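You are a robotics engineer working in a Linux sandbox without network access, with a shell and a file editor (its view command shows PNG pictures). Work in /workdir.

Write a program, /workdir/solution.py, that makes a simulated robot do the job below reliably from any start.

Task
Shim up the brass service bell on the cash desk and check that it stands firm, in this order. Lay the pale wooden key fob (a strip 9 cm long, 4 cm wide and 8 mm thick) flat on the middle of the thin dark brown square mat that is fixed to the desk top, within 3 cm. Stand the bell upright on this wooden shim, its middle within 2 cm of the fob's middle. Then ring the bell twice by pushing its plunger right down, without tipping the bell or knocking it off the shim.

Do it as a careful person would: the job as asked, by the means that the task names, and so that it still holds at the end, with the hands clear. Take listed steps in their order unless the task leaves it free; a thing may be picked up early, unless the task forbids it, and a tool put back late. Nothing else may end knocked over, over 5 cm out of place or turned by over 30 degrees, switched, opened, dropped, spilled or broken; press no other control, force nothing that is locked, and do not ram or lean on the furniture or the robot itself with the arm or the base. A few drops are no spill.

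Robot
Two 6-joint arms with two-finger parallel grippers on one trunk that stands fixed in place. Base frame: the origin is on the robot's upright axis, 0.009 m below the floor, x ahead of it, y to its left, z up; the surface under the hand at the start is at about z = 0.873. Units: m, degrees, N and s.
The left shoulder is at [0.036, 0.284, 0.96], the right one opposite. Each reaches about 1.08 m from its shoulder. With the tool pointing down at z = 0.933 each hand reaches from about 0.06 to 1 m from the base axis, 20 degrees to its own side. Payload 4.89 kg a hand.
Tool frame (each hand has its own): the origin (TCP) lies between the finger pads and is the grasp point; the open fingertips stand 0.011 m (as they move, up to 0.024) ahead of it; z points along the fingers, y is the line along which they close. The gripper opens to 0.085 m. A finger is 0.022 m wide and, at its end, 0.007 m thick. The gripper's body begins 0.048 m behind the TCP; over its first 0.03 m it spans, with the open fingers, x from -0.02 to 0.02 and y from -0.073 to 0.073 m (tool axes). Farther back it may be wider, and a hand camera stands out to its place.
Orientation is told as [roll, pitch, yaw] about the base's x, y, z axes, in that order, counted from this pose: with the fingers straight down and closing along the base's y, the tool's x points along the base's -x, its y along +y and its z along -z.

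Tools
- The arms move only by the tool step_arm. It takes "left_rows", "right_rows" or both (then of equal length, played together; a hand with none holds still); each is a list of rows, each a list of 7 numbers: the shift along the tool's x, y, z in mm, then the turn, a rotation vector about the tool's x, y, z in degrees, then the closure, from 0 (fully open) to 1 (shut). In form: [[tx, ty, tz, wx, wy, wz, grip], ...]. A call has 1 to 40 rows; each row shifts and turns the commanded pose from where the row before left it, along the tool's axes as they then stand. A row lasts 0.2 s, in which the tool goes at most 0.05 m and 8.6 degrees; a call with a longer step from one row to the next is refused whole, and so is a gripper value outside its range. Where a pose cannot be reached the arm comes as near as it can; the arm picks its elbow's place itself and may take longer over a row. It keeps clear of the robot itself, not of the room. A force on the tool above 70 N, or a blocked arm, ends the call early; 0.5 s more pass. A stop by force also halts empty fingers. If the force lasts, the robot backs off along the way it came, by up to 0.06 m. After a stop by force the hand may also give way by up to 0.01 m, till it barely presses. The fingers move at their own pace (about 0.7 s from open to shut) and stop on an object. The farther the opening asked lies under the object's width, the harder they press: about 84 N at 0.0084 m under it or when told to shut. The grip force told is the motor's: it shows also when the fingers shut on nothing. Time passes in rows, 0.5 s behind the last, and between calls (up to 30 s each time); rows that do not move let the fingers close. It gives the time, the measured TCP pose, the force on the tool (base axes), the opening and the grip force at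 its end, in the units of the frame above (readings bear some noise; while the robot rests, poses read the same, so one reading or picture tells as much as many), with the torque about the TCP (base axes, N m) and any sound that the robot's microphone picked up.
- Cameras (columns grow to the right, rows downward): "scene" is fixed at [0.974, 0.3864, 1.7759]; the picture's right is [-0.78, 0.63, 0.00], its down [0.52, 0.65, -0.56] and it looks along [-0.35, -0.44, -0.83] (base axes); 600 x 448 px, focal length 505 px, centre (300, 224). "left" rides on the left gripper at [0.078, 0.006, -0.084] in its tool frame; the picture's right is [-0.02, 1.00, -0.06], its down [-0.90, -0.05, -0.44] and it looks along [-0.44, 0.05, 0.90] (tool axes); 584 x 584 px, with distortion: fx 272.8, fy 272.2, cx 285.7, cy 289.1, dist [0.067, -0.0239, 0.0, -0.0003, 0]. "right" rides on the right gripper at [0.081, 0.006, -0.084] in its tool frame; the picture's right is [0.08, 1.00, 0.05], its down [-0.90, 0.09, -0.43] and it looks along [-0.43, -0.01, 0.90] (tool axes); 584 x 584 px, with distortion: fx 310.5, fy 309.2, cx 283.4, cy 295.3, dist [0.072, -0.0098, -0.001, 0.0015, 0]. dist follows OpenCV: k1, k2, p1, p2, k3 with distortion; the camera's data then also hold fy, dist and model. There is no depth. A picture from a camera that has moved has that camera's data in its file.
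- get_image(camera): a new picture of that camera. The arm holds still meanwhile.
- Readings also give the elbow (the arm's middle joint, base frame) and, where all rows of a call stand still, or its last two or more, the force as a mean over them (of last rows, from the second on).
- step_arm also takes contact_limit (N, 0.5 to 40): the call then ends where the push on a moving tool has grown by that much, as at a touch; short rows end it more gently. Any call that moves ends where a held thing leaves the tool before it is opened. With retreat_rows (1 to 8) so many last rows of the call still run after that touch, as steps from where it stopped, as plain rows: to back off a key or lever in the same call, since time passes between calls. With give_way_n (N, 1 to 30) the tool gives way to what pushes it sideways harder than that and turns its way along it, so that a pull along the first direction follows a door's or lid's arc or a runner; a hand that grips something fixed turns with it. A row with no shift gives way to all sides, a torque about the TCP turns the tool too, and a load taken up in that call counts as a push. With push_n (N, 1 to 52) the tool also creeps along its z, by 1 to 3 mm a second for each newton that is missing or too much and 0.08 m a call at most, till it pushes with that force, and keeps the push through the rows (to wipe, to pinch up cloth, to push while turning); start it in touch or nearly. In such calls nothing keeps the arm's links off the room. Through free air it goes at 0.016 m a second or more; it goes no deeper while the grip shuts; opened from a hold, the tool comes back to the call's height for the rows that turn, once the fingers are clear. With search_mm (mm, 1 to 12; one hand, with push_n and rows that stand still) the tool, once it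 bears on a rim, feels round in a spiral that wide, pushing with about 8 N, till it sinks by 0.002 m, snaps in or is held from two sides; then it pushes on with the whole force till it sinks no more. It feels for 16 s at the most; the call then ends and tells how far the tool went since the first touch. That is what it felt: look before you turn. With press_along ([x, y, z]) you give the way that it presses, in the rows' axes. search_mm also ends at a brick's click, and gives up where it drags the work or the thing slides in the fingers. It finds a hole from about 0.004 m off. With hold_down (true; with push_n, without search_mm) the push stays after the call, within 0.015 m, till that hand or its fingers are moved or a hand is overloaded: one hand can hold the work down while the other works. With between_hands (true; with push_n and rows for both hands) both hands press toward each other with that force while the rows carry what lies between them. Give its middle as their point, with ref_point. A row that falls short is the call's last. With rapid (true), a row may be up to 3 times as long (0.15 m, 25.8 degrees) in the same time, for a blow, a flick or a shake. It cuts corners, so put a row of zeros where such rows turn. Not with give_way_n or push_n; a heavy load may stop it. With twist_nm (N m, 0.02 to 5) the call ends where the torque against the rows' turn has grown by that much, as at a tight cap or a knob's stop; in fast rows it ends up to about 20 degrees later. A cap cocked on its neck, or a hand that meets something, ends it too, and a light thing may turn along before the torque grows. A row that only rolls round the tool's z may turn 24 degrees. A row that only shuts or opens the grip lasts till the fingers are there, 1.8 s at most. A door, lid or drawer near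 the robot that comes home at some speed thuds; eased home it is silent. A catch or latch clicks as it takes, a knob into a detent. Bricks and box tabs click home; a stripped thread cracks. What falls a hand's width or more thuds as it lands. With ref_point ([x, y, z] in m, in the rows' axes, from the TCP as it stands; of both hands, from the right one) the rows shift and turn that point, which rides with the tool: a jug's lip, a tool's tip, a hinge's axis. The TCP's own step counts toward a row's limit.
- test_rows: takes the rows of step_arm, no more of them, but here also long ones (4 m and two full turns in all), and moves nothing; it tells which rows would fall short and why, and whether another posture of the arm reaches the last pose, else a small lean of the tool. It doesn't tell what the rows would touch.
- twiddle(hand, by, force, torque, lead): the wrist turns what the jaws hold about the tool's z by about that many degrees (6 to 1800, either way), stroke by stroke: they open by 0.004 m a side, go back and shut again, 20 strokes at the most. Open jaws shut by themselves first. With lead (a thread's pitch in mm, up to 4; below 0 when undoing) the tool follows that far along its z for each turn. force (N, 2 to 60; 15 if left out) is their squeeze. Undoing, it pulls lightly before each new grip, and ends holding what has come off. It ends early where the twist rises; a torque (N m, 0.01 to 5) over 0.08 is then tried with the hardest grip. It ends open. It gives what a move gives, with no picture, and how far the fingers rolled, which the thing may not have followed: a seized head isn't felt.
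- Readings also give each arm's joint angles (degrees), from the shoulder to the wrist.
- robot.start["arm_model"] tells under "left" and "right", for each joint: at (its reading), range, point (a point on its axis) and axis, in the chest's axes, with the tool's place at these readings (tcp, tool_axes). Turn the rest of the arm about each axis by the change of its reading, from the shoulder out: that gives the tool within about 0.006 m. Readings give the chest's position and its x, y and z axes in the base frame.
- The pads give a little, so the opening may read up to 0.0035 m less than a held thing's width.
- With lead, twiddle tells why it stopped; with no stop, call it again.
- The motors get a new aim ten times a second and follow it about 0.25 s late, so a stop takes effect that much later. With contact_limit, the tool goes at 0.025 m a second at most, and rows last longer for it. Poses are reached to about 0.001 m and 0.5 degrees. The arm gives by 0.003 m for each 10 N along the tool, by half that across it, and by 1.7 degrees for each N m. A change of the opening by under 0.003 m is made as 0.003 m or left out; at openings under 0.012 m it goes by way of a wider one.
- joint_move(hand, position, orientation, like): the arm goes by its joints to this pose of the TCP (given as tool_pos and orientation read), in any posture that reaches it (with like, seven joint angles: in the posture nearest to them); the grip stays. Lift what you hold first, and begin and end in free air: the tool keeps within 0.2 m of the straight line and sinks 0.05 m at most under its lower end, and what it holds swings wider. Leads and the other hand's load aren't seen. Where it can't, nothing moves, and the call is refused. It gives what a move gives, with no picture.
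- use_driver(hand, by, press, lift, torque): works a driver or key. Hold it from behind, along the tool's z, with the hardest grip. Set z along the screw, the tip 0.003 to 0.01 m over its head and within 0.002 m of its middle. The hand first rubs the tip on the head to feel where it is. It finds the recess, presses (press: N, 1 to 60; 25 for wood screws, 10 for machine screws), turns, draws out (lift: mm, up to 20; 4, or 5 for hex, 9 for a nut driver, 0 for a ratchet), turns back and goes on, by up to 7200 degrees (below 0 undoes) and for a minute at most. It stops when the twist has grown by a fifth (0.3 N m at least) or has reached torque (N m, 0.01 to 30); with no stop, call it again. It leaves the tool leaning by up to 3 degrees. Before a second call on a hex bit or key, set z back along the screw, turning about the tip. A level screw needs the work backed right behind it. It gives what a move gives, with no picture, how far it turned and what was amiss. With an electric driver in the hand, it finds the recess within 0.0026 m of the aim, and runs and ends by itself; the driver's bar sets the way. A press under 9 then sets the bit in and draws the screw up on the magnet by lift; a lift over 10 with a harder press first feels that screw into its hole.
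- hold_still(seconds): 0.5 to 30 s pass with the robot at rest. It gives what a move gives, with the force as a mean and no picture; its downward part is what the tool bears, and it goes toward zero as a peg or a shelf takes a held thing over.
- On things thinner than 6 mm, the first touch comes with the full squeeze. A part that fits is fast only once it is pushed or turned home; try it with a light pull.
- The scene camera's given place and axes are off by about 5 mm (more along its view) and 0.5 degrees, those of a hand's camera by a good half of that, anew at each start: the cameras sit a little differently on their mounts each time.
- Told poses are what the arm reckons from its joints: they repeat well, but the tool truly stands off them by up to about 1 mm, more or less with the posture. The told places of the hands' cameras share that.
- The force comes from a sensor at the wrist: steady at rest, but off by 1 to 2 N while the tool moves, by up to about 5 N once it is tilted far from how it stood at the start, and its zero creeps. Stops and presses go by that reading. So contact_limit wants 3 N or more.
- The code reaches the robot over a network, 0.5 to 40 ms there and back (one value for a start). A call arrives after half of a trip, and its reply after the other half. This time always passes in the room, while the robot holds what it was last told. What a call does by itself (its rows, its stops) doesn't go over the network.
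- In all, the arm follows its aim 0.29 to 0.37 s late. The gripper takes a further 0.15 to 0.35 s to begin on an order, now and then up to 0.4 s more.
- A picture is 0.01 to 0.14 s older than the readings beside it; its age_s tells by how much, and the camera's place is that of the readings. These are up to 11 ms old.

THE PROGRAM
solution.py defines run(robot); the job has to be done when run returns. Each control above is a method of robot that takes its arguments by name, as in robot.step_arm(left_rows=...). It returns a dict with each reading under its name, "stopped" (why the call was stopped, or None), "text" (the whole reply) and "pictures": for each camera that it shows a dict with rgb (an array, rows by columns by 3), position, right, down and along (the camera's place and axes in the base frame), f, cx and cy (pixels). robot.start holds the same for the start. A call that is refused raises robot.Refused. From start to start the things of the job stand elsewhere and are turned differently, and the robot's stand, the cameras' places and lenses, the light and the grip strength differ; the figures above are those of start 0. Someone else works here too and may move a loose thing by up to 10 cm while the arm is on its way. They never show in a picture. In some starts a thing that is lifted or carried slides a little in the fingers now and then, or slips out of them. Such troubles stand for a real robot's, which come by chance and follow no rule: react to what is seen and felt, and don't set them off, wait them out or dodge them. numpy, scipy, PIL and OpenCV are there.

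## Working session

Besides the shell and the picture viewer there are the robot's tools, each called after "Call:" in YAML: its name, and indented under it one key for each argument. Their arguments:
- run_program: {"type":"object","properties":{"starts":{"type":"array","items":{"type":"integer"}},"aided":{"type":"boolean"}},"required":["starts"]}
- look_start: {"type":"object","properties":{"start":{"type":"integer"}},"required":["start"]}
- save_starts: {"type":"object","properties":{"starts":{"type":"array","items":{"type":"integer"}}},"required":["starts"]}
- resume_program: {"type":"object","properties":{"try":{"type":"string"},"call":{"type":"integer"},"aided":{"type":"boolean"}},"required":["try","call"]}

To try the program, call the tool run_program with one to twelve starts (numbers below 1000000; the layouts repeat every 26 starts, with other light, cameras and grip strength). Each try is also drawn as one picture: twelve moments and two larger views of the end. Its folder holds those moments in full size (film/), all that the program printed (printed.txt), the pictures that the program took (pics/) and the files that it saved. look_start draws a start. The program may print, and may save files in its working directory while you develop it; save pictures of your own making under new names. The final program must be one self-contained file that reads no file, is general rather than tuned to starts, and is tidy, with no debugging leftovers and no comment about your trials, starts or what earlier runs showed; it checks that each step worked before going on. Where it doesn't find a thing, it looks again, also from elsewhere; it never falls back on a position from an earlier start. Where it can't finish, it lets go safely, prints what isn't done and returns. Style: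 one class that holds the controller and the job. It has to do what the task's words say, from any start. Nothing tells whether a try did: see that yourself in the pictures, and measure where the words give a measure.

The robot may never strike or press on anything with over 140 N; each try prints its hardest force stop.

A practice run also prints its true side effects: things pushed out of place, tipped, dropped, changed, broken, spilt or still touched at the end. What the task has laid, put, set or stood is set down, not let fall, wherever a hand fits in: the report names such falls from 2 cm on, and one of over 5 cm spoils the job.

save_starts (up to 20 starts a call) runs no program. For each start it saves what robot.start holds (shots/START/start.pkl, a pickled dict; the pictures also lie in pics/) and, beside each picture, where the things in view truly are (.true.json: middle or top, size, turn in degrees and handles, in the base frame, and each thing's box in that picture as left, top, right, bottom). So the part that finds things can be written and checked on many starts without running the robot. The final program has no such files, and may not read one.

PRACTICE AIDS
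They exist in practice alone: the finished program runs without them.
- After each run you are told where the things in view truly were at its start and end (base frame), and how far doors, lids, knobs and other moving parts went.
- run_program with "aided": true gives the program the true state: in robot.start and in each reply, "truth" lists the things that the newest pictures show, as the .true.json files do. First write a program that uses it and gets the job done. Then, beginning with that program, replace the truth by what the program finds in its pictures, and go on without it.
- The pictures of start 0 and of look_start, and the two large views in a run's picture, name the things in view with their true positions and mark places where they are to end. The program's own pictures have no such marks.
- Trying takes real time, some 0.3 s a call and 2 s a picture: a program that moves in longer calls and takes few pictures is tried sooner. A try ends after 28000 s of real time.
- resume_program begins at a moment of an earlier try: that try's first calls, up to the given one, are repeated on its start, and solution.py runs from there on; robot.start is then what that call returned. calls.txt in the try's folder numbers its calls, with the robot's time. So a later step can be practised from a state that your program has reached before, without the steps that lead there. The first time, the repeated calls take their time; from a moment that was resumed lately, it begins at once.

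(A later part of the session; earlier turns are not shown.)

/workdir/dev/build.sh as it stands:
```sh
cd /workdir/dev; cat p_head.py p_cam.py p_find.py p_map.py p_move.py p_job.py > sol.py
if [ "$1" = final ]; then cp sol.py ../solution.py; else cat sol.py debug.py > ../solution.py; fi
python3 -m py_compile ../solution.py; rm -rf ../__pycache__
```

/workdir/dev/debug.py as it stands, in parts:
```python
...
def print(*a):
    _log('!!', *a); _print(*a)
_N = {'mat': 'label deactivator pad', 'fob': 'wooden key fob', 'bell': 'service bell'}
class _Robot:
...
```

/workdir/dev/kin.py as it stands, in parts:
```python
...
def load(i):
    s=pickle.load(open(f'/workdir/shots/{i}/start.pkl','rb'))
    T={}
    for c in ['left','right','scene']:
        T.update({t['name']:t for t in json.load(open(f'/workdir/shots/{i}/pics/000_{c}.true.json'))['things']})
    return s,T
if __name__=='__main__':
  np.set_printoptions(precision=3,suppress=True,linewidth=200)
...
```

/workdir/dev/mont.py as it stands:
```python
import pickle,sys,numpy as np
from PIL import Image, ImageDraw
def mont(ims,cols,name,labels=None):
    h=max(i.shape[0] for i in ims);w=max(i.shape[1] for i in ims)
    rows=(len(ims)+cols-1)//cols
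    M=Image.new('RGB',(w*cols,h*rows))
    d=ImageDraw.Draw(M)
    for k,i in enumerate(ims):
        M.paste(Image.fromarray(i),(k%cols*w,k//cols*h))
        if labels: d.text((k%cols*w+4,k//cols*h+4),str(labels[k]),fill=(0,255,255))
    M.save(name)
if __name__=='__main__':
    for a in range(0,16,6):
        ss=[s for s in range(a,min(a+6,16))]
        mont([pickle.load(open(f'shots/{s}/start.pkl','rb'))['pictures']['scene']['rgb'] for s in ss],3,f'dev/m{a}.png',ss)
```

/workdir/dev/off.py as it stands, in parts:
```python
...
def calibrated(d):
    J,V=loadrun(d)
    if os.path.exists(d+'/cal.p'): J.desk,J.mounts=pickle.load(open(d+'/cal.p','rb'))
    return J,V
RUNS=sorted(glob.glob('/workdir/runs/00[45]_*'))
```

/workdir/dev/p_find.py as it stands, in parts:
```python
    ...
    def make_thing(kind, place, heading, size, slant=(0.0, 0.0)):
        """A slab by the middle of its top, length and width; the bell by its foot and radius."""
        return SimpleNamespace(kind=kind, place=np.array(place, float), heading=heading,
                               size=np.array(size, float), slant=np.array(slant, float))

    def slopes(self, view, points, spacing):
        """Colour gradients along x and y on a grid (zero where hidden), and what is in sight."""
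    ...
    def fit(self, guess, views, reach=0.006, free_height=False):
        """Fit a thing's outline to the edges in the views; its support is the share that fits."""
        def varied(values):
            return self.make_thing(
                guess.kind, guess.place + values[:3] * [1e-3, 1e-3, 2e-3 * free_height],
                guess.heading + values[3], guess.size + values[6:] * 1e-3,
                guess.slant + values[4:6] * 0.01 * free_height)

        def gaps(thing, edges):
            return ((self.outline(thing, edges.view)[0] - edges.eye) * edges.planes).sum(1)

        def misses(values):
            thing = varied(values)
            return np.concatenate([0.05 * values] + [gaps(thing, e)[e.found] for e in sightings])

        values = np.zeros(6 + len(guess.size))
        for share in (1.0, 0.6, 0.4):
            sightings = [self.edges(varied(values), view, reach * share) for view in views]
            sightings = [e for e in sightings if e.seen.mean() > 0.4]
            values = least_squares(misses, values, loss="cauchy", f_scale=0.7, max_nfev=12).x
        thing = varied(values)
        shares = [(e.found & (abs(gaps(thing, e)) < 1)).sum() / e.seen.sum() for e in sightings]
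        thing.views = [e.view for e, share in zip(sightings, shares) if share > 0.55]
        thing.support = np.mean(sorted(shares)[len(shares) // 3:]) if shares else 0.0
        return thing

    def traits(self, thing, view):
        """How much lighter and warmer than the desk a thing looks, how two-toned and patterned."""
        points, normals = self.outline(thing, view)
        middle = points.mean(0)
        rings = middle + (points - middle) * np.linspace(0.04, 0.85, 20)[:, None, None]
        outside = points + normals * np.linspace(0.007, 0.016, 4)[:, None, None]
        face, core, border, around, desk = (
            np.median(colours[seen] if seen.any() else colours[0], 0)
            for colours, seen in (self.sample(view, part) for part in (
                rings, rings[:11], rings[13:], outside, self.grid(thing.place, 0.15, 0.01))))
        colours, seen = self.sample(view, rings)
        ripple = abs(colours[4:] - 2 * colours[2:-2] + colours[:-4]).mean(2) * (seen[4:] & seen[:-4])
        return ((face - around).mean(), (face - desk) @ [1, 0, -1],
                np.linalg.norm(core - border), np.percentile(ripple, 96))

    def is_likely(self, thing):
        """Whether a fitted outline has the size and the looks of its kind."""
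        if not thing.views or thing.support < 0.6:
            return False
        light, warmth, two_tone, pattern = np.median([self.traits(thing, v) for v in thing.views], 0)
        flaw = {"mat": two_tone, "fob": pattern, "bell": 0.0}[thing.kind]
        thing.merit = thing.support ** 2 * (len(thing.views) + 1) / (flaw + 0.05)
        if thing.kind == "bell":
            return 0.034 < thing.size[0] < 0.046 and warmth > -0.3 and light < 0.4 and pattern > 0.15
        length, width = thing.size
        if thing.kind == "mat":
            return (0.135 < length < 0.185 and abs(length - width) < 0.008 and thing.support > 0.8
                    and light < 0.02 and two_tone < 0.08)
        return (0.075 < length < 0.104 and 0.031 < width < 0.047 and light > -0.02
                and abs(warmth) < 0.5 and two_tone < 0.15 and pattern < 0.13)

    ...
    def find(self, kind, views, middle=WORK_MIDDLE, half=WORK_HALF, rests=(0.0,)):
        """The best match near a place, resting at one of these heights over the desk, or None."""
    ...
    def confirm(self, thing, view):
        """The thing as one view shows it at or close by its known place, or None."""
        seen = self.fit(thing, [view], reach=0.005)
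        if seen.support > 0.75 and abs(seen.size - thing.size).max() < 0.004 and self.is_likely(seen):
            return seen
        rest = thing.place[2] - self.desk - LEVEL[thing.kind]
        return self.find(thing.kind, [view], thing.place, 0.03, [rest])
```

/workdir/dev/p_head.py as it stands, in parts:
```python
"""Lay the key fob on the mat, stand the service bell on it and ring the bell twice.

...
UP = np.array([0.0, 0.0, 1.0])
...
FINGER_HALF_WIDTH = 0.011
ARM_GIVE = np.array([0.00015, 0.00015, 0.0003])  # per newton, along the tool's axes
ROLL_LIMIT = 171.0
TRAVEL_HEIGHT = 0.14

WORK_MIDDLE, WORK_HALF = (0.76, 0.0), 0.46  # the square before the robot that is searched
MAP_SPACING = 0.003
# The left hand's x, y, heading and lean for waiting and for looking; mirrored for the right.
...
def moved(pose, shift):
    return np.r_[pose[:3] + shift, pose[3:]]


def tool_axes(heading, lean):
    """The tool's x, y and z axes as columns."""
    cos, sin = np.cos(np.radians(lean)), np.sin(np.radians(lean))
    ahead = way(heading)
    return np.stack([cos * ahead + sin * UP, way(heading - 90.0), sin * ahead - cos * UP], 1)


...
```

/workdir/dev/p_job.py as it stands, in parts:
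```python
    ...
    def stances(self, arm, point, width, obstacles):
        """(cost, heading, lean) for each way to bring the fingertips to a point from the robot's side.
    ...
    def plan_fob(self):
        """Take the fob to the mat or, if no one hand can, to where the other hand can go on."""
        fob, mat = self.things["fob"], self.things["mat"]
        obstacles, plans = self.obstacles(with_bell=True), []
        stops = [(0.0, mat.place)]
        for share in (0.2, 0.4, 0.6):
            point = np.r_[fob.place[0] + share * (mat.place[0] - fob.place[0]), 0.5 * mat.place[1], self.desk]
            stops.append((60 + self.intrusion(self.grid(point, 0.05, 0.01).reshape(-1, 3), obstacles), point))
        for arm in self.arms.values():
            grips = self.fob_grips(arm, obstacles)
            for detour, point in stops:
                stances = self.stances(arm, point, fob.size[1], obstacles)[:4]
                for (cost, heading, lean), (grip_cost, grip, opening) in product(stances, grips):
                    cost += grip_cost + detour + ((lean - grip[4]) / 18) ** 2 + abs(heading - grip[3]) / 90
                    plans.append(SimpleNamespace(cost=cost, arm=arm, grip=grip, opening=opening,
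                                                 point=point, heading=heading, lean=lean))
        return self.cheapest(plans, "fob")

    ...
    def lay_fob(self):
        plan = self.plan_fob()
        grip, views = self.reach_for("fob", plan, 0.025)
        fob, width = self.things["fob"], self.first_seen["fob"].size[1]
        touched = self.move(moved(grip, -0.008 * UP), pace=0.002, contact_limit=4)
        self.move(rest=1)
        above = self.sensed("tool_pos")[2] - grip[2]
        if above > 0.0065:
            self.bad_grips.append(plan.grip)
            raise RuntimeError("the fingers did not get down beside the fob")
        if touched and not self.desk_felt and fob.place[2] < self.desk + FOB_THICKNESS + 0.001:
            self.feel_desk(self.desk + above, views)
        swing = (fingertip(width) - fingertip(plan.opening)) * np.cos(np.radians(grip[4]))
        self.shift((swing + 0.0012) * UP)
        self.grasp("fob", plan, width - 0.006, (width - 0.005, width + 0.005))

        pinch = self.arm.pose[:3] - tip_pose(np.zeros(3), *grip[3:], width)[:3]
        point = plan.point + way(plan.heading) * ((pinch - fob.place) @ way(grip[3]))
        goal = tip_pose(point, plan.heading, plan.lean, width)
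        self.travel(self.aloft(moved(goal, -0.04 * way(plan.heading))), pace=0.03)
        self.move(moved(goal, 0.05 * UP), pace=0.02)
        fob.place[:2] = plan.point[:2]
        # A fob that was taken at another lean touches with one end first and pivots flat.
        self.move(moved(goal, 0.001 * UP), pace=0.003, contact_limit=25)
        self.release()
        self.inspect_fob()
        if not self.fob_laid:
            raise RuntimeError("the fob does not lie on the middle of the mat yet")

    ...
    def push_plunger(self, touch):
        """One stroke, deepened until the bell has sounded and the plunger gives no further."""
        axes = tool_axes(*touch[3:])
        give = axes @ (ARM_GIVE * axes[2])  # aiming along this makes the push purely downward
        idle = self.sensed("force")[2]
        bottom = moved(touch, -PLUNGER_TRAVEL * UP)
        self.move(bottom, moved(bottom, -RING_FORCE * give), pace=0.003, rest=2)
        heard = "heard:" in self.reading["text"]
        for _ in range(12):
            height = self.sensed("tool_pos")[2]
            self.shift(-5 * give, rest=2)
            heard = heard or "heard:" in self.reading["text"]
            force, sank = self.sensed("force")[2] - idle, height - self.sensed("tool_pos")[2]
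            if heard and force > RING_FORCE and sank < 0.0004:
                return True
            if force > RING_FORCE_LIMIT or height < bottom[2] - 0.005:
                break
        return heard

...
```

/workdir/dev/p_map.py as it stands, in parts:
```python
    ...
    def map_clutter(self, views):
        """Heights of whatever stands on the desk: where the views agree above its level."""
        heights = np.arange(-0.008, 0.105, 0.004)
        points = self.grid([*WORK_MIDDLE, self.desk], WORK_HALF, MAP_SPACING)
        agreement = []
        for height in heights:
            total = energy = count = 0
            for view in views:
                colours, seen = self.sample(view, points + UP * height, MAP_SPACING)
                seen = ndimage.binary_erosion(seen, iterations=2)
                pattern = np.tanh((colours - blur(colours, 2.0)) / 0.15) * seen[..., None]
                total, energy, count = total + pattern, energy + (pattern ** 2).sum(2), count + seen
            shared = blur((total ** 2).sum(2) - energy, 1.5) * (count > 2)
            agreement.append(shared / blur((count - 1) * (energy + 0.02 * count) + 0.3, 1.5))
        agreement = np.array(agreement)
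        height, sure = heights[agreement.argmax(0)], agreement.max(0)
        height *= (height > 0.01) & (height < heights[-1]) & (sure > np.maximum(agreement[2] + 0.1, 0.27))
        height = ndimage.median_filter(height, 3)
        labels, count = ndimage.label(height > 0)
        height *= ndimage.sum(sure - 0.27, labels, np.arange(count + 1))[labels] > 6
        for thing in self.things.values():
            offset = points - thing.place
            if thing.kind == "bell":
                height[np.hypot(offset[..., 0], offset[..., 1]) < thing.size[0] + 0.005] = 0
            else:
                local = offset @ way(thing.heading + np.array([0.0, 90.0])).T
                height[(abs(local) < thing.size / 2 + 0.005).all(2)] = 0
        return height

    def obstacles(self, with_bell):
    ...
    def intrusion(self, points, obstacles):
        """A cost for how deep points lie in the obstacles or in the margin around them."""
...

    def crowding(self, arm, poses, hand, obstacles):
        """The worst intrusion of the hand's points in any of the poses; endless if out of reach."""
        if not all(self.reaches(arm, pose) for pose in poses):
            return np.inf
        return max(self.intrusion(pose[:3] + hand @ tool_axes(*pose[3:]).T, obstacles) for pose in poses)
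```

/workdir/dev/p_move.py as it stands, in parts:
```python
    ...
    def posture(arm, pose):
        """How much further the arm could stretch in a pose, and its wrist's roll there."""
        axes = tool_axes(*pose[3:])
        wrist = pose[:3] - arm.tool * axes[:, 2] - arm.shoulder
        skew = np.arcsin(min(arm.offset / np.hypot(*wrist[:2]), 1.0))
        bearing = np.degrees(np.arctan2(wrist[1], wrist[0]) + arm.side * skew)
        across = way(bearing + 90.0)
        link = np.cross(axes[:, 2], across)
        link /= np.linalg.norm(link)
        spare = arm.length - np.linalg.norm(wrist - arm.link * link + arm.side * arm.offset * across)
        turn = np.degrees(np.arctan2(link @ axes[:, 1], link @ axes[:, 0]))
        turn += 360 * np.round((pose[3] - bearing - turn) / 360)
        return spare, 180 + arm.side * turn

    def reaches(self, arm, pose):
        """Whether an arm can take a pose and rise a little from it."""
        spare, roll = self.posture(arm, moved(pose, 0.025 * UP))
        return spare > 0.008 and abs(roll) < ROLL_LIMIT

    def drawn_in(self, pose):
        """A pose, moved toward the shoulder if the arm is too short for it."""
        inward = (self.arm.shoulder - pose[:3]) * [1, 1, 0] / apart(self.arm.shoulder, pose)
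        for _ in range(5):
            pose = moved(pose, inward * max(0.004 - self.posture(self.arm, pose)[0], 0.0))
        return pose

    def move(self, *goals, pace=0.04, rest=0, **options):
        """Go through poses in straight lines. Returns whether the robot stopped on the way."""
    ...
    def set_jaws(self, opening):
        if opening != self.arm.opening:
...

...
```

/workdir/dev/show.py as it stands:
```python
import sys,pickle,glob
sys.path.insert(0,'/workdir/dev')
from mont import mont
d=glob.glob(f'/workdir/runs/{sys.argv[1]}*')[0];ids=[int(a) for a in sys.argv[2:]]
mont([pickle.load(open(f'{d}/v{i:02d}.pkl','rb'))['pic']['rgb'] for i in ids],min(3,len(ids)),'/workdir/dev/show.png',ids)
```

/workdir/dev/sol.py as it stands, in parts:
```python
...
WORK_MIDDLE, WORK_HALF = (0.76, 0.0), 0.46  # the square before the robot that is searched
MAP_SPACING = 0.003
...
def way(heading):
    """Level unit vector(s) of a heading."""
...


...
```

```bash
cd /workdir; python3 dev/show.py 006_start1 9 10 14; python3 - <<'E'
import pickle
k=pickle.load(open('/workdir/runs/006_start1/v10.pkl','rb'))
for n in ('security case','near desk security case lid','gift card','wooden key fob'): print(k['T'][n])
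print(k['read']['text'])
E
```

```text
{'name': 'security case', 'centre': [0.46, -0.157, 0.962], 'size': [0.164, 0.084, 0.06], 'yaw': -83.0, 'tilt': 0, 'foot_top_z': [0.932, 0.991]}
{'name': 'near desk security case lid', 'centre': [0.46, -0.157, 0.994], 'handles': [[0.415, -0.162, 0.996]], 'moves': 'turns', 'axis': [-0.12, 0.99, 0.0], 'pivot': [0.502, -0.152, 0.994], 'now': -0.0, 'shut_open': [0.0, 105.0]}
{'name': 'gift card', 'centre': [0.456, 0.067, 0.932], 'size': [0.088, 0.055, 0.001], 'yaw': -14.0, 'tilt': 0, 'foot_top_z': [0.932, 0.933]}
{'name': 'wooden key fob', 'centre': [0.491, -0.019, 0.936], 'size': [0.092, 0.041, 0.008], 'yaw': -8.0, 'tilt': 0, 'foot_top_z': [0.932, 0.94]}
time_s: 66.8
left_tool_pos: [0.3196, 0.5998, 1.1941]
left_orientation: [0.2, -0.1, 30.1]
left_force: [0.4, -0.3, -0.1]
left_ft_torque: [0.05, 0.07, -0.04]
left_width: 0.0852
left_finger_force: 0.1
left_joint angles: [-59.7, -27.2, 0.0, 102.8, 75.7, 90.1, -29.6]
left_elbow: [-0.032, 0.2491, 1.338]
right_tool_pos: [0.4908, -0.0193, 0.9804]
right_orientation: [-0.2, 23.9, -8.6]
right_force: [0.0, -0.7, -0.4]
right_ft_torque: [0.09, 0.02, -0.01]
right_width: 0.0512
right_finger_force: 0.1
right_joint angles: [24.4, 23.8, 0.0, 82.9, 86.2, 77.4, 30.7]
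right_elbow: [0.213, -0.3429, 1.3487]
right joints allow a turn about the tool's z of: [140.0, -200.0]
chest position: [0.0001, -0.0001, 0.9599]
chest axes: [[1.0, 0.0, 0.0], [0.0, 1.0, 0.0], [0.0, 0.0, 1.0]]
```

View /workdir/dev/show.png

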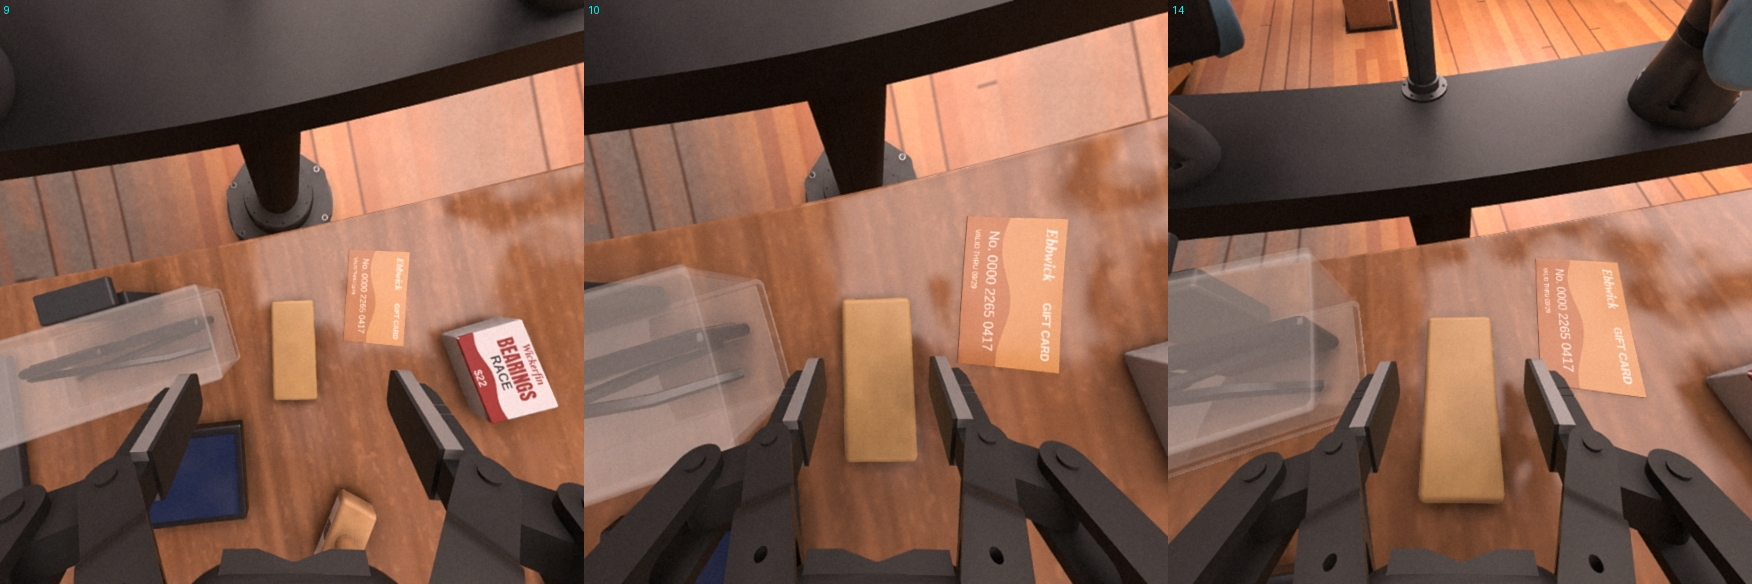

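```bash
cd /workdir/dev; cat > t3.py <<'E'
from off import *
def cviz(c,T,crop=True):
    im=cv2.applyColorMap(np.clip(c.astype(np.float32)/0.1*255,0,255).astype(np.uint8),cv2.COLORMAP_JET)[...,::-1].copy();im[c==0]=30
    S=3;im=cv2.resize(im,None,fx=S,fy=S,interpolation=cv2.INTER_NEAREST)
    for n,t in T.items():
        if 'size' in t and 'centre' in t and 'yaw' in t and t['size'][2]>.004:
            a,b=way(t['yaw'])[:2]*t['size'][0]/2,way(t['yaw']+90.)[:2]*t['size'][1]/2;p=np.array(t['centre'][:2])+np.array([a+b,a-b,-a-b,b-a])
            px=(((p-WORK_MIDDLE)/MAP_SPACING+len(c)//2+.5)*S)[:,::-1].astype(np.int32)
            cv2.polylines(im,[px],True,(255,255,255),1);cv2.putText(im,f"{t['size'][2]*1000:.0f}",tuple(map(int,px.max(0))),0,.4,(255,255,255))
    return im[60:680,60:760]
if __name__=='__main__':
    ims=[];L=[]
    for a in sys.argv[1:]:
      for d in sorted(glob.glob(f'/workdir/runs/{a}*')):
        T=pickle.load(open(d+'/v08.pkl','rb'))['T'];ims.append(cviz(np.load(d+'/clutter.npy'),T));L.append(d[14:])
    mont(ims,min(3,len(ims)),'show.png',L)
E
python3 t3.py 006
```

```text
(no output)
```

View /workdir/dev/show.png

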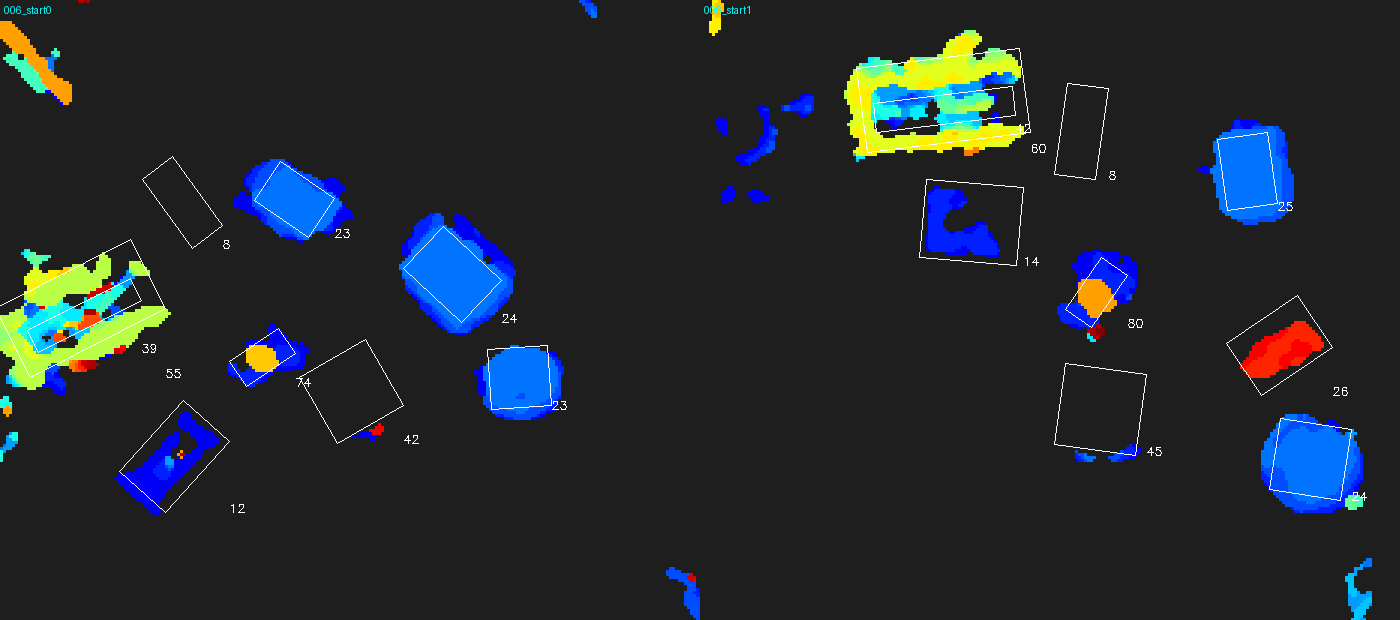

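```bash
cd /workdir/dev; cat > ed.py <<'E'
def sub(f,a,b):
    s=open('/workdir/dev/'+f).read();assert s.count(a)==1,(f,s.count(a),a[:60]);open('/workdir/dev/'+f,'w').write(s.replace(a,b))
E
python3 - <<'E'
from ed import sub
sub('p_head.py','''ARM_GIVE = np.array([0.00015, 0.00015, 0.0003])  # per newton, along the tool's axes''','''ARM_GIVE = 0.00065  # of the outstretched arm, for each newton of downward push''')
sub('p_find.py','''            values = least_squares(misses, values, loss="cauchy", f_scale=0.7, max_nfev=12).x
''','''            values = least_squares(misses, values, loss="cauchy", f_scale=0.7, max_nfev=12).x.clip(-15, 15)
''')
sub('p_find.py','''        return ((face - around).mean(), (face''','''        return ((face - around)[:2].mean(), (face''')
sub('p_find.py','''        if seen.support > 0.75 and abs(seen.size - thing.size).max() < 0.004 and self.is_likely(seen):''','''        if seen.support > 0.68 and abs(seen.size - thing.size).max() < 0.004:''')
sub('p_map.py','''< thing.size[0] + 0.005] = 0''','''< thing.size[0] + 0.008] = 0''')
sub('p_map.py','''.all(2)] = 0
        return height
''','''.all(2)] = 0
        return ndimage.grey_closing(ndimage.grey_opening(height, 3), 13)
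''')
sub('p_map.py','''        """The worst intrusion of the hand's points in any of the poses; endless if out of reach."""
        if not all(self.reaches(arm, pose) for pose in poses):
            return np.inf
        return max(self.intrusion(pose[:3] + hand @ tool_axes(*pose[3:]).T, obstacles) for pose in poses)
''','''        """The worst intrusion of hand and wrist in any of the poses; endless if out of reach."""
        worst = 0.0
        for pose in poses:
            posture = self.posture(arm, moved(pose, REACH_MARGIN * UP))
            if posture.spare < 0.008 or abs(posture.roll) > ROLL_LIMIT:
                return np.inf
            wrist = (posture.motors[:, None] + MOTOR_UNDERSIDE).reshape(-1, 3) - REACH_MARGIN * UP
            points = np.vstack([pose[:3] + hand @ tool_axes(*pose[3:]).T, wrist])
            worst = max(worst, self.intrusion(points, obstacles))
        return worst
''')
sub('p_move.py','''        """How much further the arm could stretch in a pose, and its wrist's roll there."""''','''        """How much further the arm could stretch in a pose, its wrist's roll and its wrist motors."""''')
sub('p_move.py','''        spare = arm.length - np.linalg.norm(wrist - arm.link * link + arm.side * arm.offset * across)
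''','''        bend, aside = wrist - arm.link * link, arm.side * arm.offset * across
''')
sub('p_move.py','''        return spare, 180 + arm.side * turn

    def reaches(self, arm, pose):
        """Whether an arm can take a pose and rise a little from it."""
        spare, roll = self.posture(arm, moved(pose, 0.025 * UP))
        return spare > 0.008 and abs(roll) < ROLL_LIMIT
''','''        return SimpleNamespace(
            spare=arm.length - np.linalg.norm(bend + aside), roll=180 + arm.side * turn,
            motors=arm.shoulder + bend + np.array([-0.03 * link, 0.3 * aside, 0.75 * aside, 1.2 * aside]))
''')
sub('p_move.py','self.posture(self.arm, pose)[0]','self.posture(self.arm, pose).spare')
sub('p_head.py','''ROLL_LIMIT = 171.0
''','''ROLL_LIMIT = 171.0
REACH_MARGIN = 0.025  # the hand has to be able to rise this much from any planned pose
MOTOR_UNDERSIDE = np.array([(x, y, 8 * (x * x + y * y) - 0.052)
                            for x, y in product(np.linspace(-0.036, 0.036, 5), repeat=2)])
''')
sub('p_job.py','''                stances = self.stances(arm, point, fob.size[1], obstacles)[:4]
                for (cost, heading, lean), (grip_cost, grip, opening) in product(stances, grips):
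                    cost += grip_cost + detour + ((lean - grip[4]) / 18) ** 2 + abs(heading - grip[3]) / 90
''','''                stances = self.stances(arm, point, fob.size[1], obstacles)[:24]
                for (cost, heading, lean), (grip_cost, grip, opening) in product(stances, grips):
                    cost += grip_cost + detour + ((lean - grip[4]) / 14) ** 2 + ((heading - grip[3]) / 110) ** 2
''')
sub('p_job.py','''        # A fob that was taken at another lean touches with one end first and pivots flat.
        self.move(moved(goal, 0.001 * UP), pace=0.003, contact_limit=25)
''','''        self.move(moved(goal, -0.004 * UP), pace=0.003, contact_limit=5)
        if self.arm.pose[2] > goal[2] + 0.005:
            # It has touched with one end first; in an eased grip it pivots flat.
            self.set_jaws(self.held.width - 0.002)
            self.move(moved(goal, -0.004 * UP), pace=0.002, contact_limit=15)
''')
sub('p_job.py','''        axes = tool_axes(*touch[3:])
        give = axes @ (ARM_GIVE * axes[2])  # aiming along this makes the push purely downward
        idle''','''        give = ARM_GIVE * UP
        idle''')
E
cat > t8.py <<'E'
from off import *
np.set_printoptions(precision=2)
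N={'mat': 'label deactivator pad', 'fob': 'wooden key fob', 'bell': 'service bell'}
for d in RUNS+sorted(glob.glob('/workdir/runs/006*')):
    J,V=calibrated(d);out=[]
    for kind in N:
        tr=[]
        for v in V[3:]:
            T=v.T.get(N[kind])
            if not T: continue
            p=T['top'] if kind=='mat' else [*T['centre'][:2],T['foot_top_z'][kind=='fob']]
            sz={'mat':None,'fob':T.get('size',[0,0])[:2],'bell':[T.get('size',[0])[0]/2]}[kind]
            if kind=='mat':
                if not tr: m=J.find('mat',V[1:8]); 
                if m is None: continue
                sz=m.size
            s=J.fit(J.make_thing(kind,p,T['yaw'],sz),[v],reach=.004)
            if s.support>.7: tr.append(J.traits(s,v))
        tr=np.array(tr);out+=[kind,tr.min(0)[:2],tr.max(0)]
    print(d[-7:],*out)
print(vars(J.arm))
E
python3 t8.py; sh build.sh
```

```text
start13 mat [-0.29 -0.28] [-0.16 -0.13  0.37  1.18] fob [ 0.23 -0.21] [0.47 0.18 0.06 0.53] bell [-0.45 -0.03] [0.23 0.5  1.77 0.78]
_start7 mat [-0.62 -0.36] [ 0.06 -0.08  1.11  1.54] fob [ 0.06 -0.12] [0.73 0.29 0.33 1.04] bell [-0.35 -0.08] [0.3  0.33 1.58 1.02]
_start1 mat [-0.38 -0.38] [-0.24 -0.25  0.02  0.23] fob [ 0.19 -0.03] [0.42 0.13 0.01 0.05] bell [-0.63  0.07] [0.08 0.47 1.83 0.65]
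start10 mat [-0.4  -0.36] [-0.28 -0.27  0.03  0.21] fob [ 0.24 -0.07] [0.43 0.11 0.01 0.06] bell [-0.39 -0.07] [0.28 0.62 1.62 0.64]
start12 mat [-0.31 -0.36] [-0.28 -0.27  0.02  0.15] fob [ 0.45 -0.1 ] [0.53 0.17 0.01 0.05] bell [-0.44 -0.01] [0.24 0.54 1.47 0.57]
start14 mat [-0.34 -0.48] [-0.3  -0.15  0.04  0.36] fob [ 0.19 -0.17] [0.37 0.02 0.03 0.05] bell [-0.46 -0.05] [0.1  0.44 1.49 0.56]
start15 mat [-0.36 -0.36] [-0.29 -0.29  0.04  0.25] fob [ 0.21 -0.19] [0.43 0.09 0.02 0.06] bell [-0.26 -0.06] [0.17 0.15 1.48 0.44]
_start3 mat [-0.28 -0.29] [-0.24 -0.18  0.03  0.21] fob [ 0.37 -0.22] [0.52 0.01 0.03 0.06] bell [-0.45 -0.09] [0.18 0.51 1.58 0.61]
_start5 mat [-0.27 -0.31] [-0.22 -0.26  0.04  0.32] fob [0.44 0.01] [0.54 0.21 0.06 0.33] bell [-0.2   0.11] [0.22 0.27 1.49 0.65]
_start6 mat [-0.27 -0.3 ] [-0.24 -0.19  0.02  0.26] fob [0.33 0.03] [0.54 0.12 0.01 0.03] bell [-0.32  0.05] [0.17 0.41 1.58 0.46]
_start8 mat [-0.49 -0.41] [-0.4  -0.33  0.02  0.23] fob [-0.98 -0.17] [0.52 0.24 2.39 1.02] bell [-0.42  0.03] [0.17 0.62 1.64 0.72]
_start0 mat [-0.45 -0.41] [-0.38 -0.32  0.03  0.2 ] fob [ 0.03 -0.06] [0.48 0.3  0.11 0.06] bell [-0.27 -0.07] [0.12 0.13 1.67 0.48]
_start1 mat [-0.36 -0.38] [-0.11  0.2   0.92  1.07] fob [ 0.16 -0.03] [0.62 0.2  0.05 0.06] bell [-0.63  0.04] [0.23 0.51 1.79 0.73]
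{'hand': 'left', 'side': 1, 'shoulder': array([0.06, 0.42, 0.96]), 'length': np.float64(0.8169678166564361), 'offset': np.float64(0.13400087999999996), 'link': np.float64(0.09996551999999999), 'tool': np.float64(0.24203485), 'pose': array([   0.45,    0.15,    1.19, -180.  ,    0.  ]), 'axes': array([[-1.,  0., -0.],
       [-0.,  1., -0.],
       [-0.,  0., -1.]]), 'opening': 0.085}
```

```bash
cd /workdir/dev; python3 - <<'E'
from ed import sub
sub('p_find.py','light > -0.02\n                and abs(warmth) < 0.5 and two_tone < 0.15','light > -0.1\n                and abs(warmth) < 0.5 and two_tone < 0.22')
E
sh build.sh
cat > lg.sh <<'E'
# lg.sh run [from-call]: the log without survey moves
for d in /workdir/runs/$1*; do echo "== $d"; sed -n '/^cal/,$p' $d/log.txt | grep -v ' pic v' | sed -e 's/stopped in row/STOP/; s/(\(left\|right\) hand).*//; s/, /,/g' | grep -E "${2:-.}" | cut -c1-${3:-190}; done
E
```

```text
(no output)
```

Call:
run_program:
  starts: [0,1,7,13]
  aided: true

```text
start 0: the program ran to its end; ended at 338 s after 197 calls; force stops 0; side effects: none; picture: runs/007_start0/film.png
truly, at the start (base frame, m): wooden key fob middle [0.562, -0.218, 0.877], turned 36.0 degrees; label deactivator pad top [0.95, 0.029, 0.875], turned -48.0 degrees; service bell middle [0.751, -0.049, 0.894], turned -60.0 degrees; service bell plunger middle [0.751, -0.049, 0.921], slid to -0.0 (shut 0.0, open 0.003); near desk security case lid middle [0.668, -0.32, 0.93], turned to -0.0 degrees (shut 0.0, open 105.0); security case middle [0.668, -0.32, 0.9], turned -63.0 degrees; sunglasses middle [0.675, -0.316, 0.897], turned -63.0 degrees; gift card middle [0.493, -0.158, 0.874], turned 53.0 degrees; surf wax box middle [0.634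, 0.052, 0.885], turned 47.0 degrees; bearing box middle [0.559, -0.106, 0.884], turned 56.0 degrees; rubber stamp middle [0.717, -0.138, 0.91], turned -56.0 degrees; sunblock tin middle [0.737, 0.119, 0.885], turned -176.0 degrees; ink pad middle [0.816, -0.226, 0.879], turned -42.0 degrees; bank card middle [0.809, 0.214, 0.874], turned 65.0 degrees
truly, at the end (base frame, m): wooden key fob middle [0.949, 0.029, 0.879], turned 39.0 degrees; label deactivator pad top [0.95, 0.029, 0.875], turned -48.0 degrees; service bell middle [0.949, 0.028, 0.903], turned -71.0 degrees; service bell plunger middle [0.949, 0.028, 0.931], slid to -0.0 (shut 0.0, open 0.003); near desk security case lid middle [0.668, -0.321, 0.93], turned to -0.0 degrees (shut 0.0, open 105.0); sunglasses middle [0.675, -0.317, 0.897], turned -64.0 degrees; security case middle [0.668, -0.321, 0.9], turned -64.0 degrees; gift card middle [0.493, -0.158, 0.874], turned 53.0 degrees; rubber stamp middle [0.717, -0.138, 0.91], turned -56.0 degrees; bearing box middle [0.559, -0.106, 0.884], turned 56.0 degrees; ink pad middle [0.816, -0.226, 0.879], turned -42.0 degrees; loyalty card middle [0.841, -0.134, 0.873], turned 40.0 degrees; surf wax box middle [0.634, 0.052, 0.885], turned 47.0 degrees
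truly, parts that move: service bell plunger slides from 0 (shut) to 3 (open) mm: -0 at the start, -0 to 2.8 on the way, -0 at the end; near desk security case lid turns from 0 (shut) to 105 (open) degrees: -0 at the start, -0 to -0 on the way, -0 at the end
Trouble: the fob has moved.
Trouble: the fingers did not get down beside the fob.
Trouble: the fob slipped out of the fingers.
Trouble: the fob slipped out of the fingers.
Trouble: the arm was stopped in row 3 (right hand): the held thing left the tool; the commanded pose is now the measured one.
Trouble: the bell slipped out of the fingers.
Trouble: the bell slipped out of the fingers.
Trouble: the bell slipped out of the fingers.
Done: the bell is shimmed and has rung twice.

start 1: the program ran to its end; ended at 181 s after 93 calls; force stops 0; side effects: none; picture: runs/007_start1/film.png
truly, at the start (base frame, m): wooden key fob middle [0.491, -0.019, 0.936], turned -8.0 degrees; label deactivator pad top [0.977, -0.08, 0.934], turned -89.0 degrees; service bell middle [0.769, 0.0, 0.955], turned -98.0 degrees; service bell plunger middle [0.769, 0.0, 0.984], slid to -0.0 (shut 0.0, open 0.003); near desk security case lid middle [0.46, -0.157, 0.994], turned to -0.0 degrees (shut 0.0, open 105.0); bearing box middle [0.531, 0.147, 0.944], turned 8.0 degrees; gift card middle [0.456, 0.067, 0.932], turned -14.0 degrees; sunglasses middle [0.469, -0.156, 0.957], turned -83.0 degrees; security case middle [0.46, -0.157, 0.962], turned -83.0 degrees; surf wax box middle [0.705, 0.179, 0.975], turned 124.0 degrees; rubber stamp middle [0.652, -0.004, 0.972], turned -35.0 degrees; ink pad middle [0.582, -0.129, 0.939], turned -95.0 degrees; sunblock tin middle [0.819, 0.21, 0.944], turned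 -99.0 degrees
truly, at the end (base frame, m): wooden key fob middle [0.977, -0.08, 0.938], turned -148.0 degrees; label deactivator pad top [0.977, -0.08, 0.934], turned -89.0 degrees; service bell middle [0.978, -0.08, 0.965], turned -169.0 degrees; service bell plunger middle [0.978, -0.08, 0.994], slid to -0.0 (shut 0.0, open 0.003); near desk security case lid middle [0.46, -0.157, 0.994], turned to -0.0 degrees (shut 0.0, open 105.0); sunglasses middle [0.469, -0.156, 0.957], turned -83.0 degrees; security case middle [0.46, -0.157, 0.962], turned -83.0 degrees; ink pad middle [0.584, -0.13, 0.939], turned -96.0 degrees; loyalty card middle [0.773, -0.137, 0.932], turned 1.0 degrees; rubber stamp middle [0.652, -0.004, 0.972], turned -35.0 degrees; twenty dollar banknote middle [0.884, -0.473, 0.933], its own corners [[0.803, -0.441, 0.932], [0.805, -0.509, 0.932], [0.965, -0.505, 0.932], [0.964, -0.437, 0.932]], 100% lying open
truly, parts that move: service bell plunger slides from 0 (shut) to 3 (open) mm: -0 at the start, -0 to 3.1 on the way, -0 at the end; near desk security case lid turns from 0 (shut) to 105 (open) degrees: -0 at the start, -0 to -0 on the way, -0 at the end
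Trouble: the fob is not where it was.
Done: the bell is shimmed and has rung twice.

start 7: the program ran to its end; ended at 151 s after 80 calls; force stops 0; side effects: none; picture: runs/007_start7/film.png
truly, at the start (base frame, m): wooden key fob middle [0.637, -0.203, 0.877], turned 55.0 degrees; label deactivator pad top [1.041, 0.037, 0.875], turned -50.0 degrees; service bell middle [0.863, -0.033, 0.894], turned -61.0 degrees; service bell plunger middle [0.863, -0.033, 0.921], slid to -0.0 (shut 0.0, open 0.003); near desk security case lid middle [0.725, -0.317, 0.93], turned to -0.0 degrees (shut 0.0, open 105.0); security case middle [0.724, -0.317, 0.901], turned -60.0 degrees; sunglasses middle [0.731, -0.314, 0.897], turned -60.0 degrees; rubber stamp middle [0.738, -0.154, 0.91], turned -37.0 degrees; gift card middle [0.512, -0.06, 0.874], turned 82.0 degrees; bearing box middle [0.611, -0.023, 0.884], turned 13.0 degrees; ink pad middle [0.859, -0.223, 0.88], turned -37.0 degrees; surf wax box middle [0.767, 0.057, 0.886], turned 18.0 degrees; sunblock tin middle [0.829, 0.149, 0.885], turned 3.0 degrees
truly, at the end (base frame, m): wooden key fob middle [1.04, 0.037, 0.879], turned 147.0 degrees; label deactivator pad top [1.041, 0.037, 0.875], turned -50.0 degrees; service bell middle [1.039, 0.038, 0.903], turned -49.0 degrees; service bell plunger middle [1.039, 0.038, 0.931], slid to -0.0 (shut 0.0, open 0.003); sunblock tin middle [0.829, 0.149, 0.885], turned 3.0 degrees; surf wax box middle [0.767, 0.057, 0.886], turned 18.0 degrees; bearing box middle [0.611, -0.023, 0.884], turned 13.0 degrees; gift card middle [0.512, -0.06, 0.874], turned 82.0 degrees
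truly, parts that move: service bell plunger slides from 0 (shut) to 3 (open) mm: -0 at the start, -0 to 2.8 on the way, -0 at the end; near desk security case lid turns from 0 (shut) to 105 (open) degrees: -0 at the start, -0 to -0 on the way, -0 at the end
Done: the bell is shimmed and has rung twice.

start 13: the program ran to its end; ended at 157 s after 82 calls; force stops 0; side effects: none; picture: runs/007_start13/film.png
truly, at the start (base frame, m): wooden key fob middle [0.515, -0.006, 0.977], turned 11.0 degrees; label deactivator pad top [1.036, -0.052, 0.974], turned -86.0 degrees; service bell middle [0.816, 0.015, 0.996], turned -66.0 degrees; service bell plunger middle [0.816, 0.015, 1.027], slid to -0.0 (shut 0.0, open 0.003); near desk security case lid middle [0.499, -0.178, 1.037], turned to -0.0 degrees (shut 0.0, open 105.0); sunglasses middle [0.507, -0.176, 1.001], turned -81.0 degrees; security case middle [0.499, -0.178, 1.003], turned -81.0 degrees; gift card middle [0.493, 0.17, 0.973], turned 42.0 degrees; bearing box middle [0.595, 0.118, 0.985], turned -50.0 degrees; rubber stamp middle [0.619, 0.004, 1.014], turned -112.0 degrees; ink pad middle [0.65, -0.172, 0.979], turned -80.0 degrees
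truly, at the end (base frame, m): wooden key fob middle [1.033, -0.051, 0.979], turned -155.0 degrees; label deactivator pad top [1.036, -0.052, 0.974], turned -86.0 degrees; service bell middle [1.031, -0.053, 1.007], turned -77.0 degrees; service bell plunger middle [1.031, -0.053, 1.038], slid to -0.0 (shut 0.0, open 0.003); near desk security case lid middle [0.502, -0.175, 1.037], turned to -0.0 degrees (shut 0.0, open 105.0); sunglasses middle [0.51, -0.174, 1.001], turned -80.0 degrees; security case middle [0.502, -0.175, 1.003], turned -80.0 degrees; ink pad middle [0.65, -0.172, 0.979], turned -80.0 degrees; rubber stamp middle [0.621, 0.005, 1.014], turned -112.0 degrees; loyalty card middle [0.827, -0.121, 0.973], turned 4.0 degrees
truly, parts that move: service bell plunger slides from 0 (shut) to 3 (open) mm: -0 at the start, -0 to 3.2 on the way, -0 at the end; near desk security case lid turns from 0 (shut) to 105 (open) degrees: -0 at the start, -0 to -0 on the way, -0 at the end
Trouble: the fob slipped out of the fingers.
Done: the bell is shimmed and has rung twice.
```

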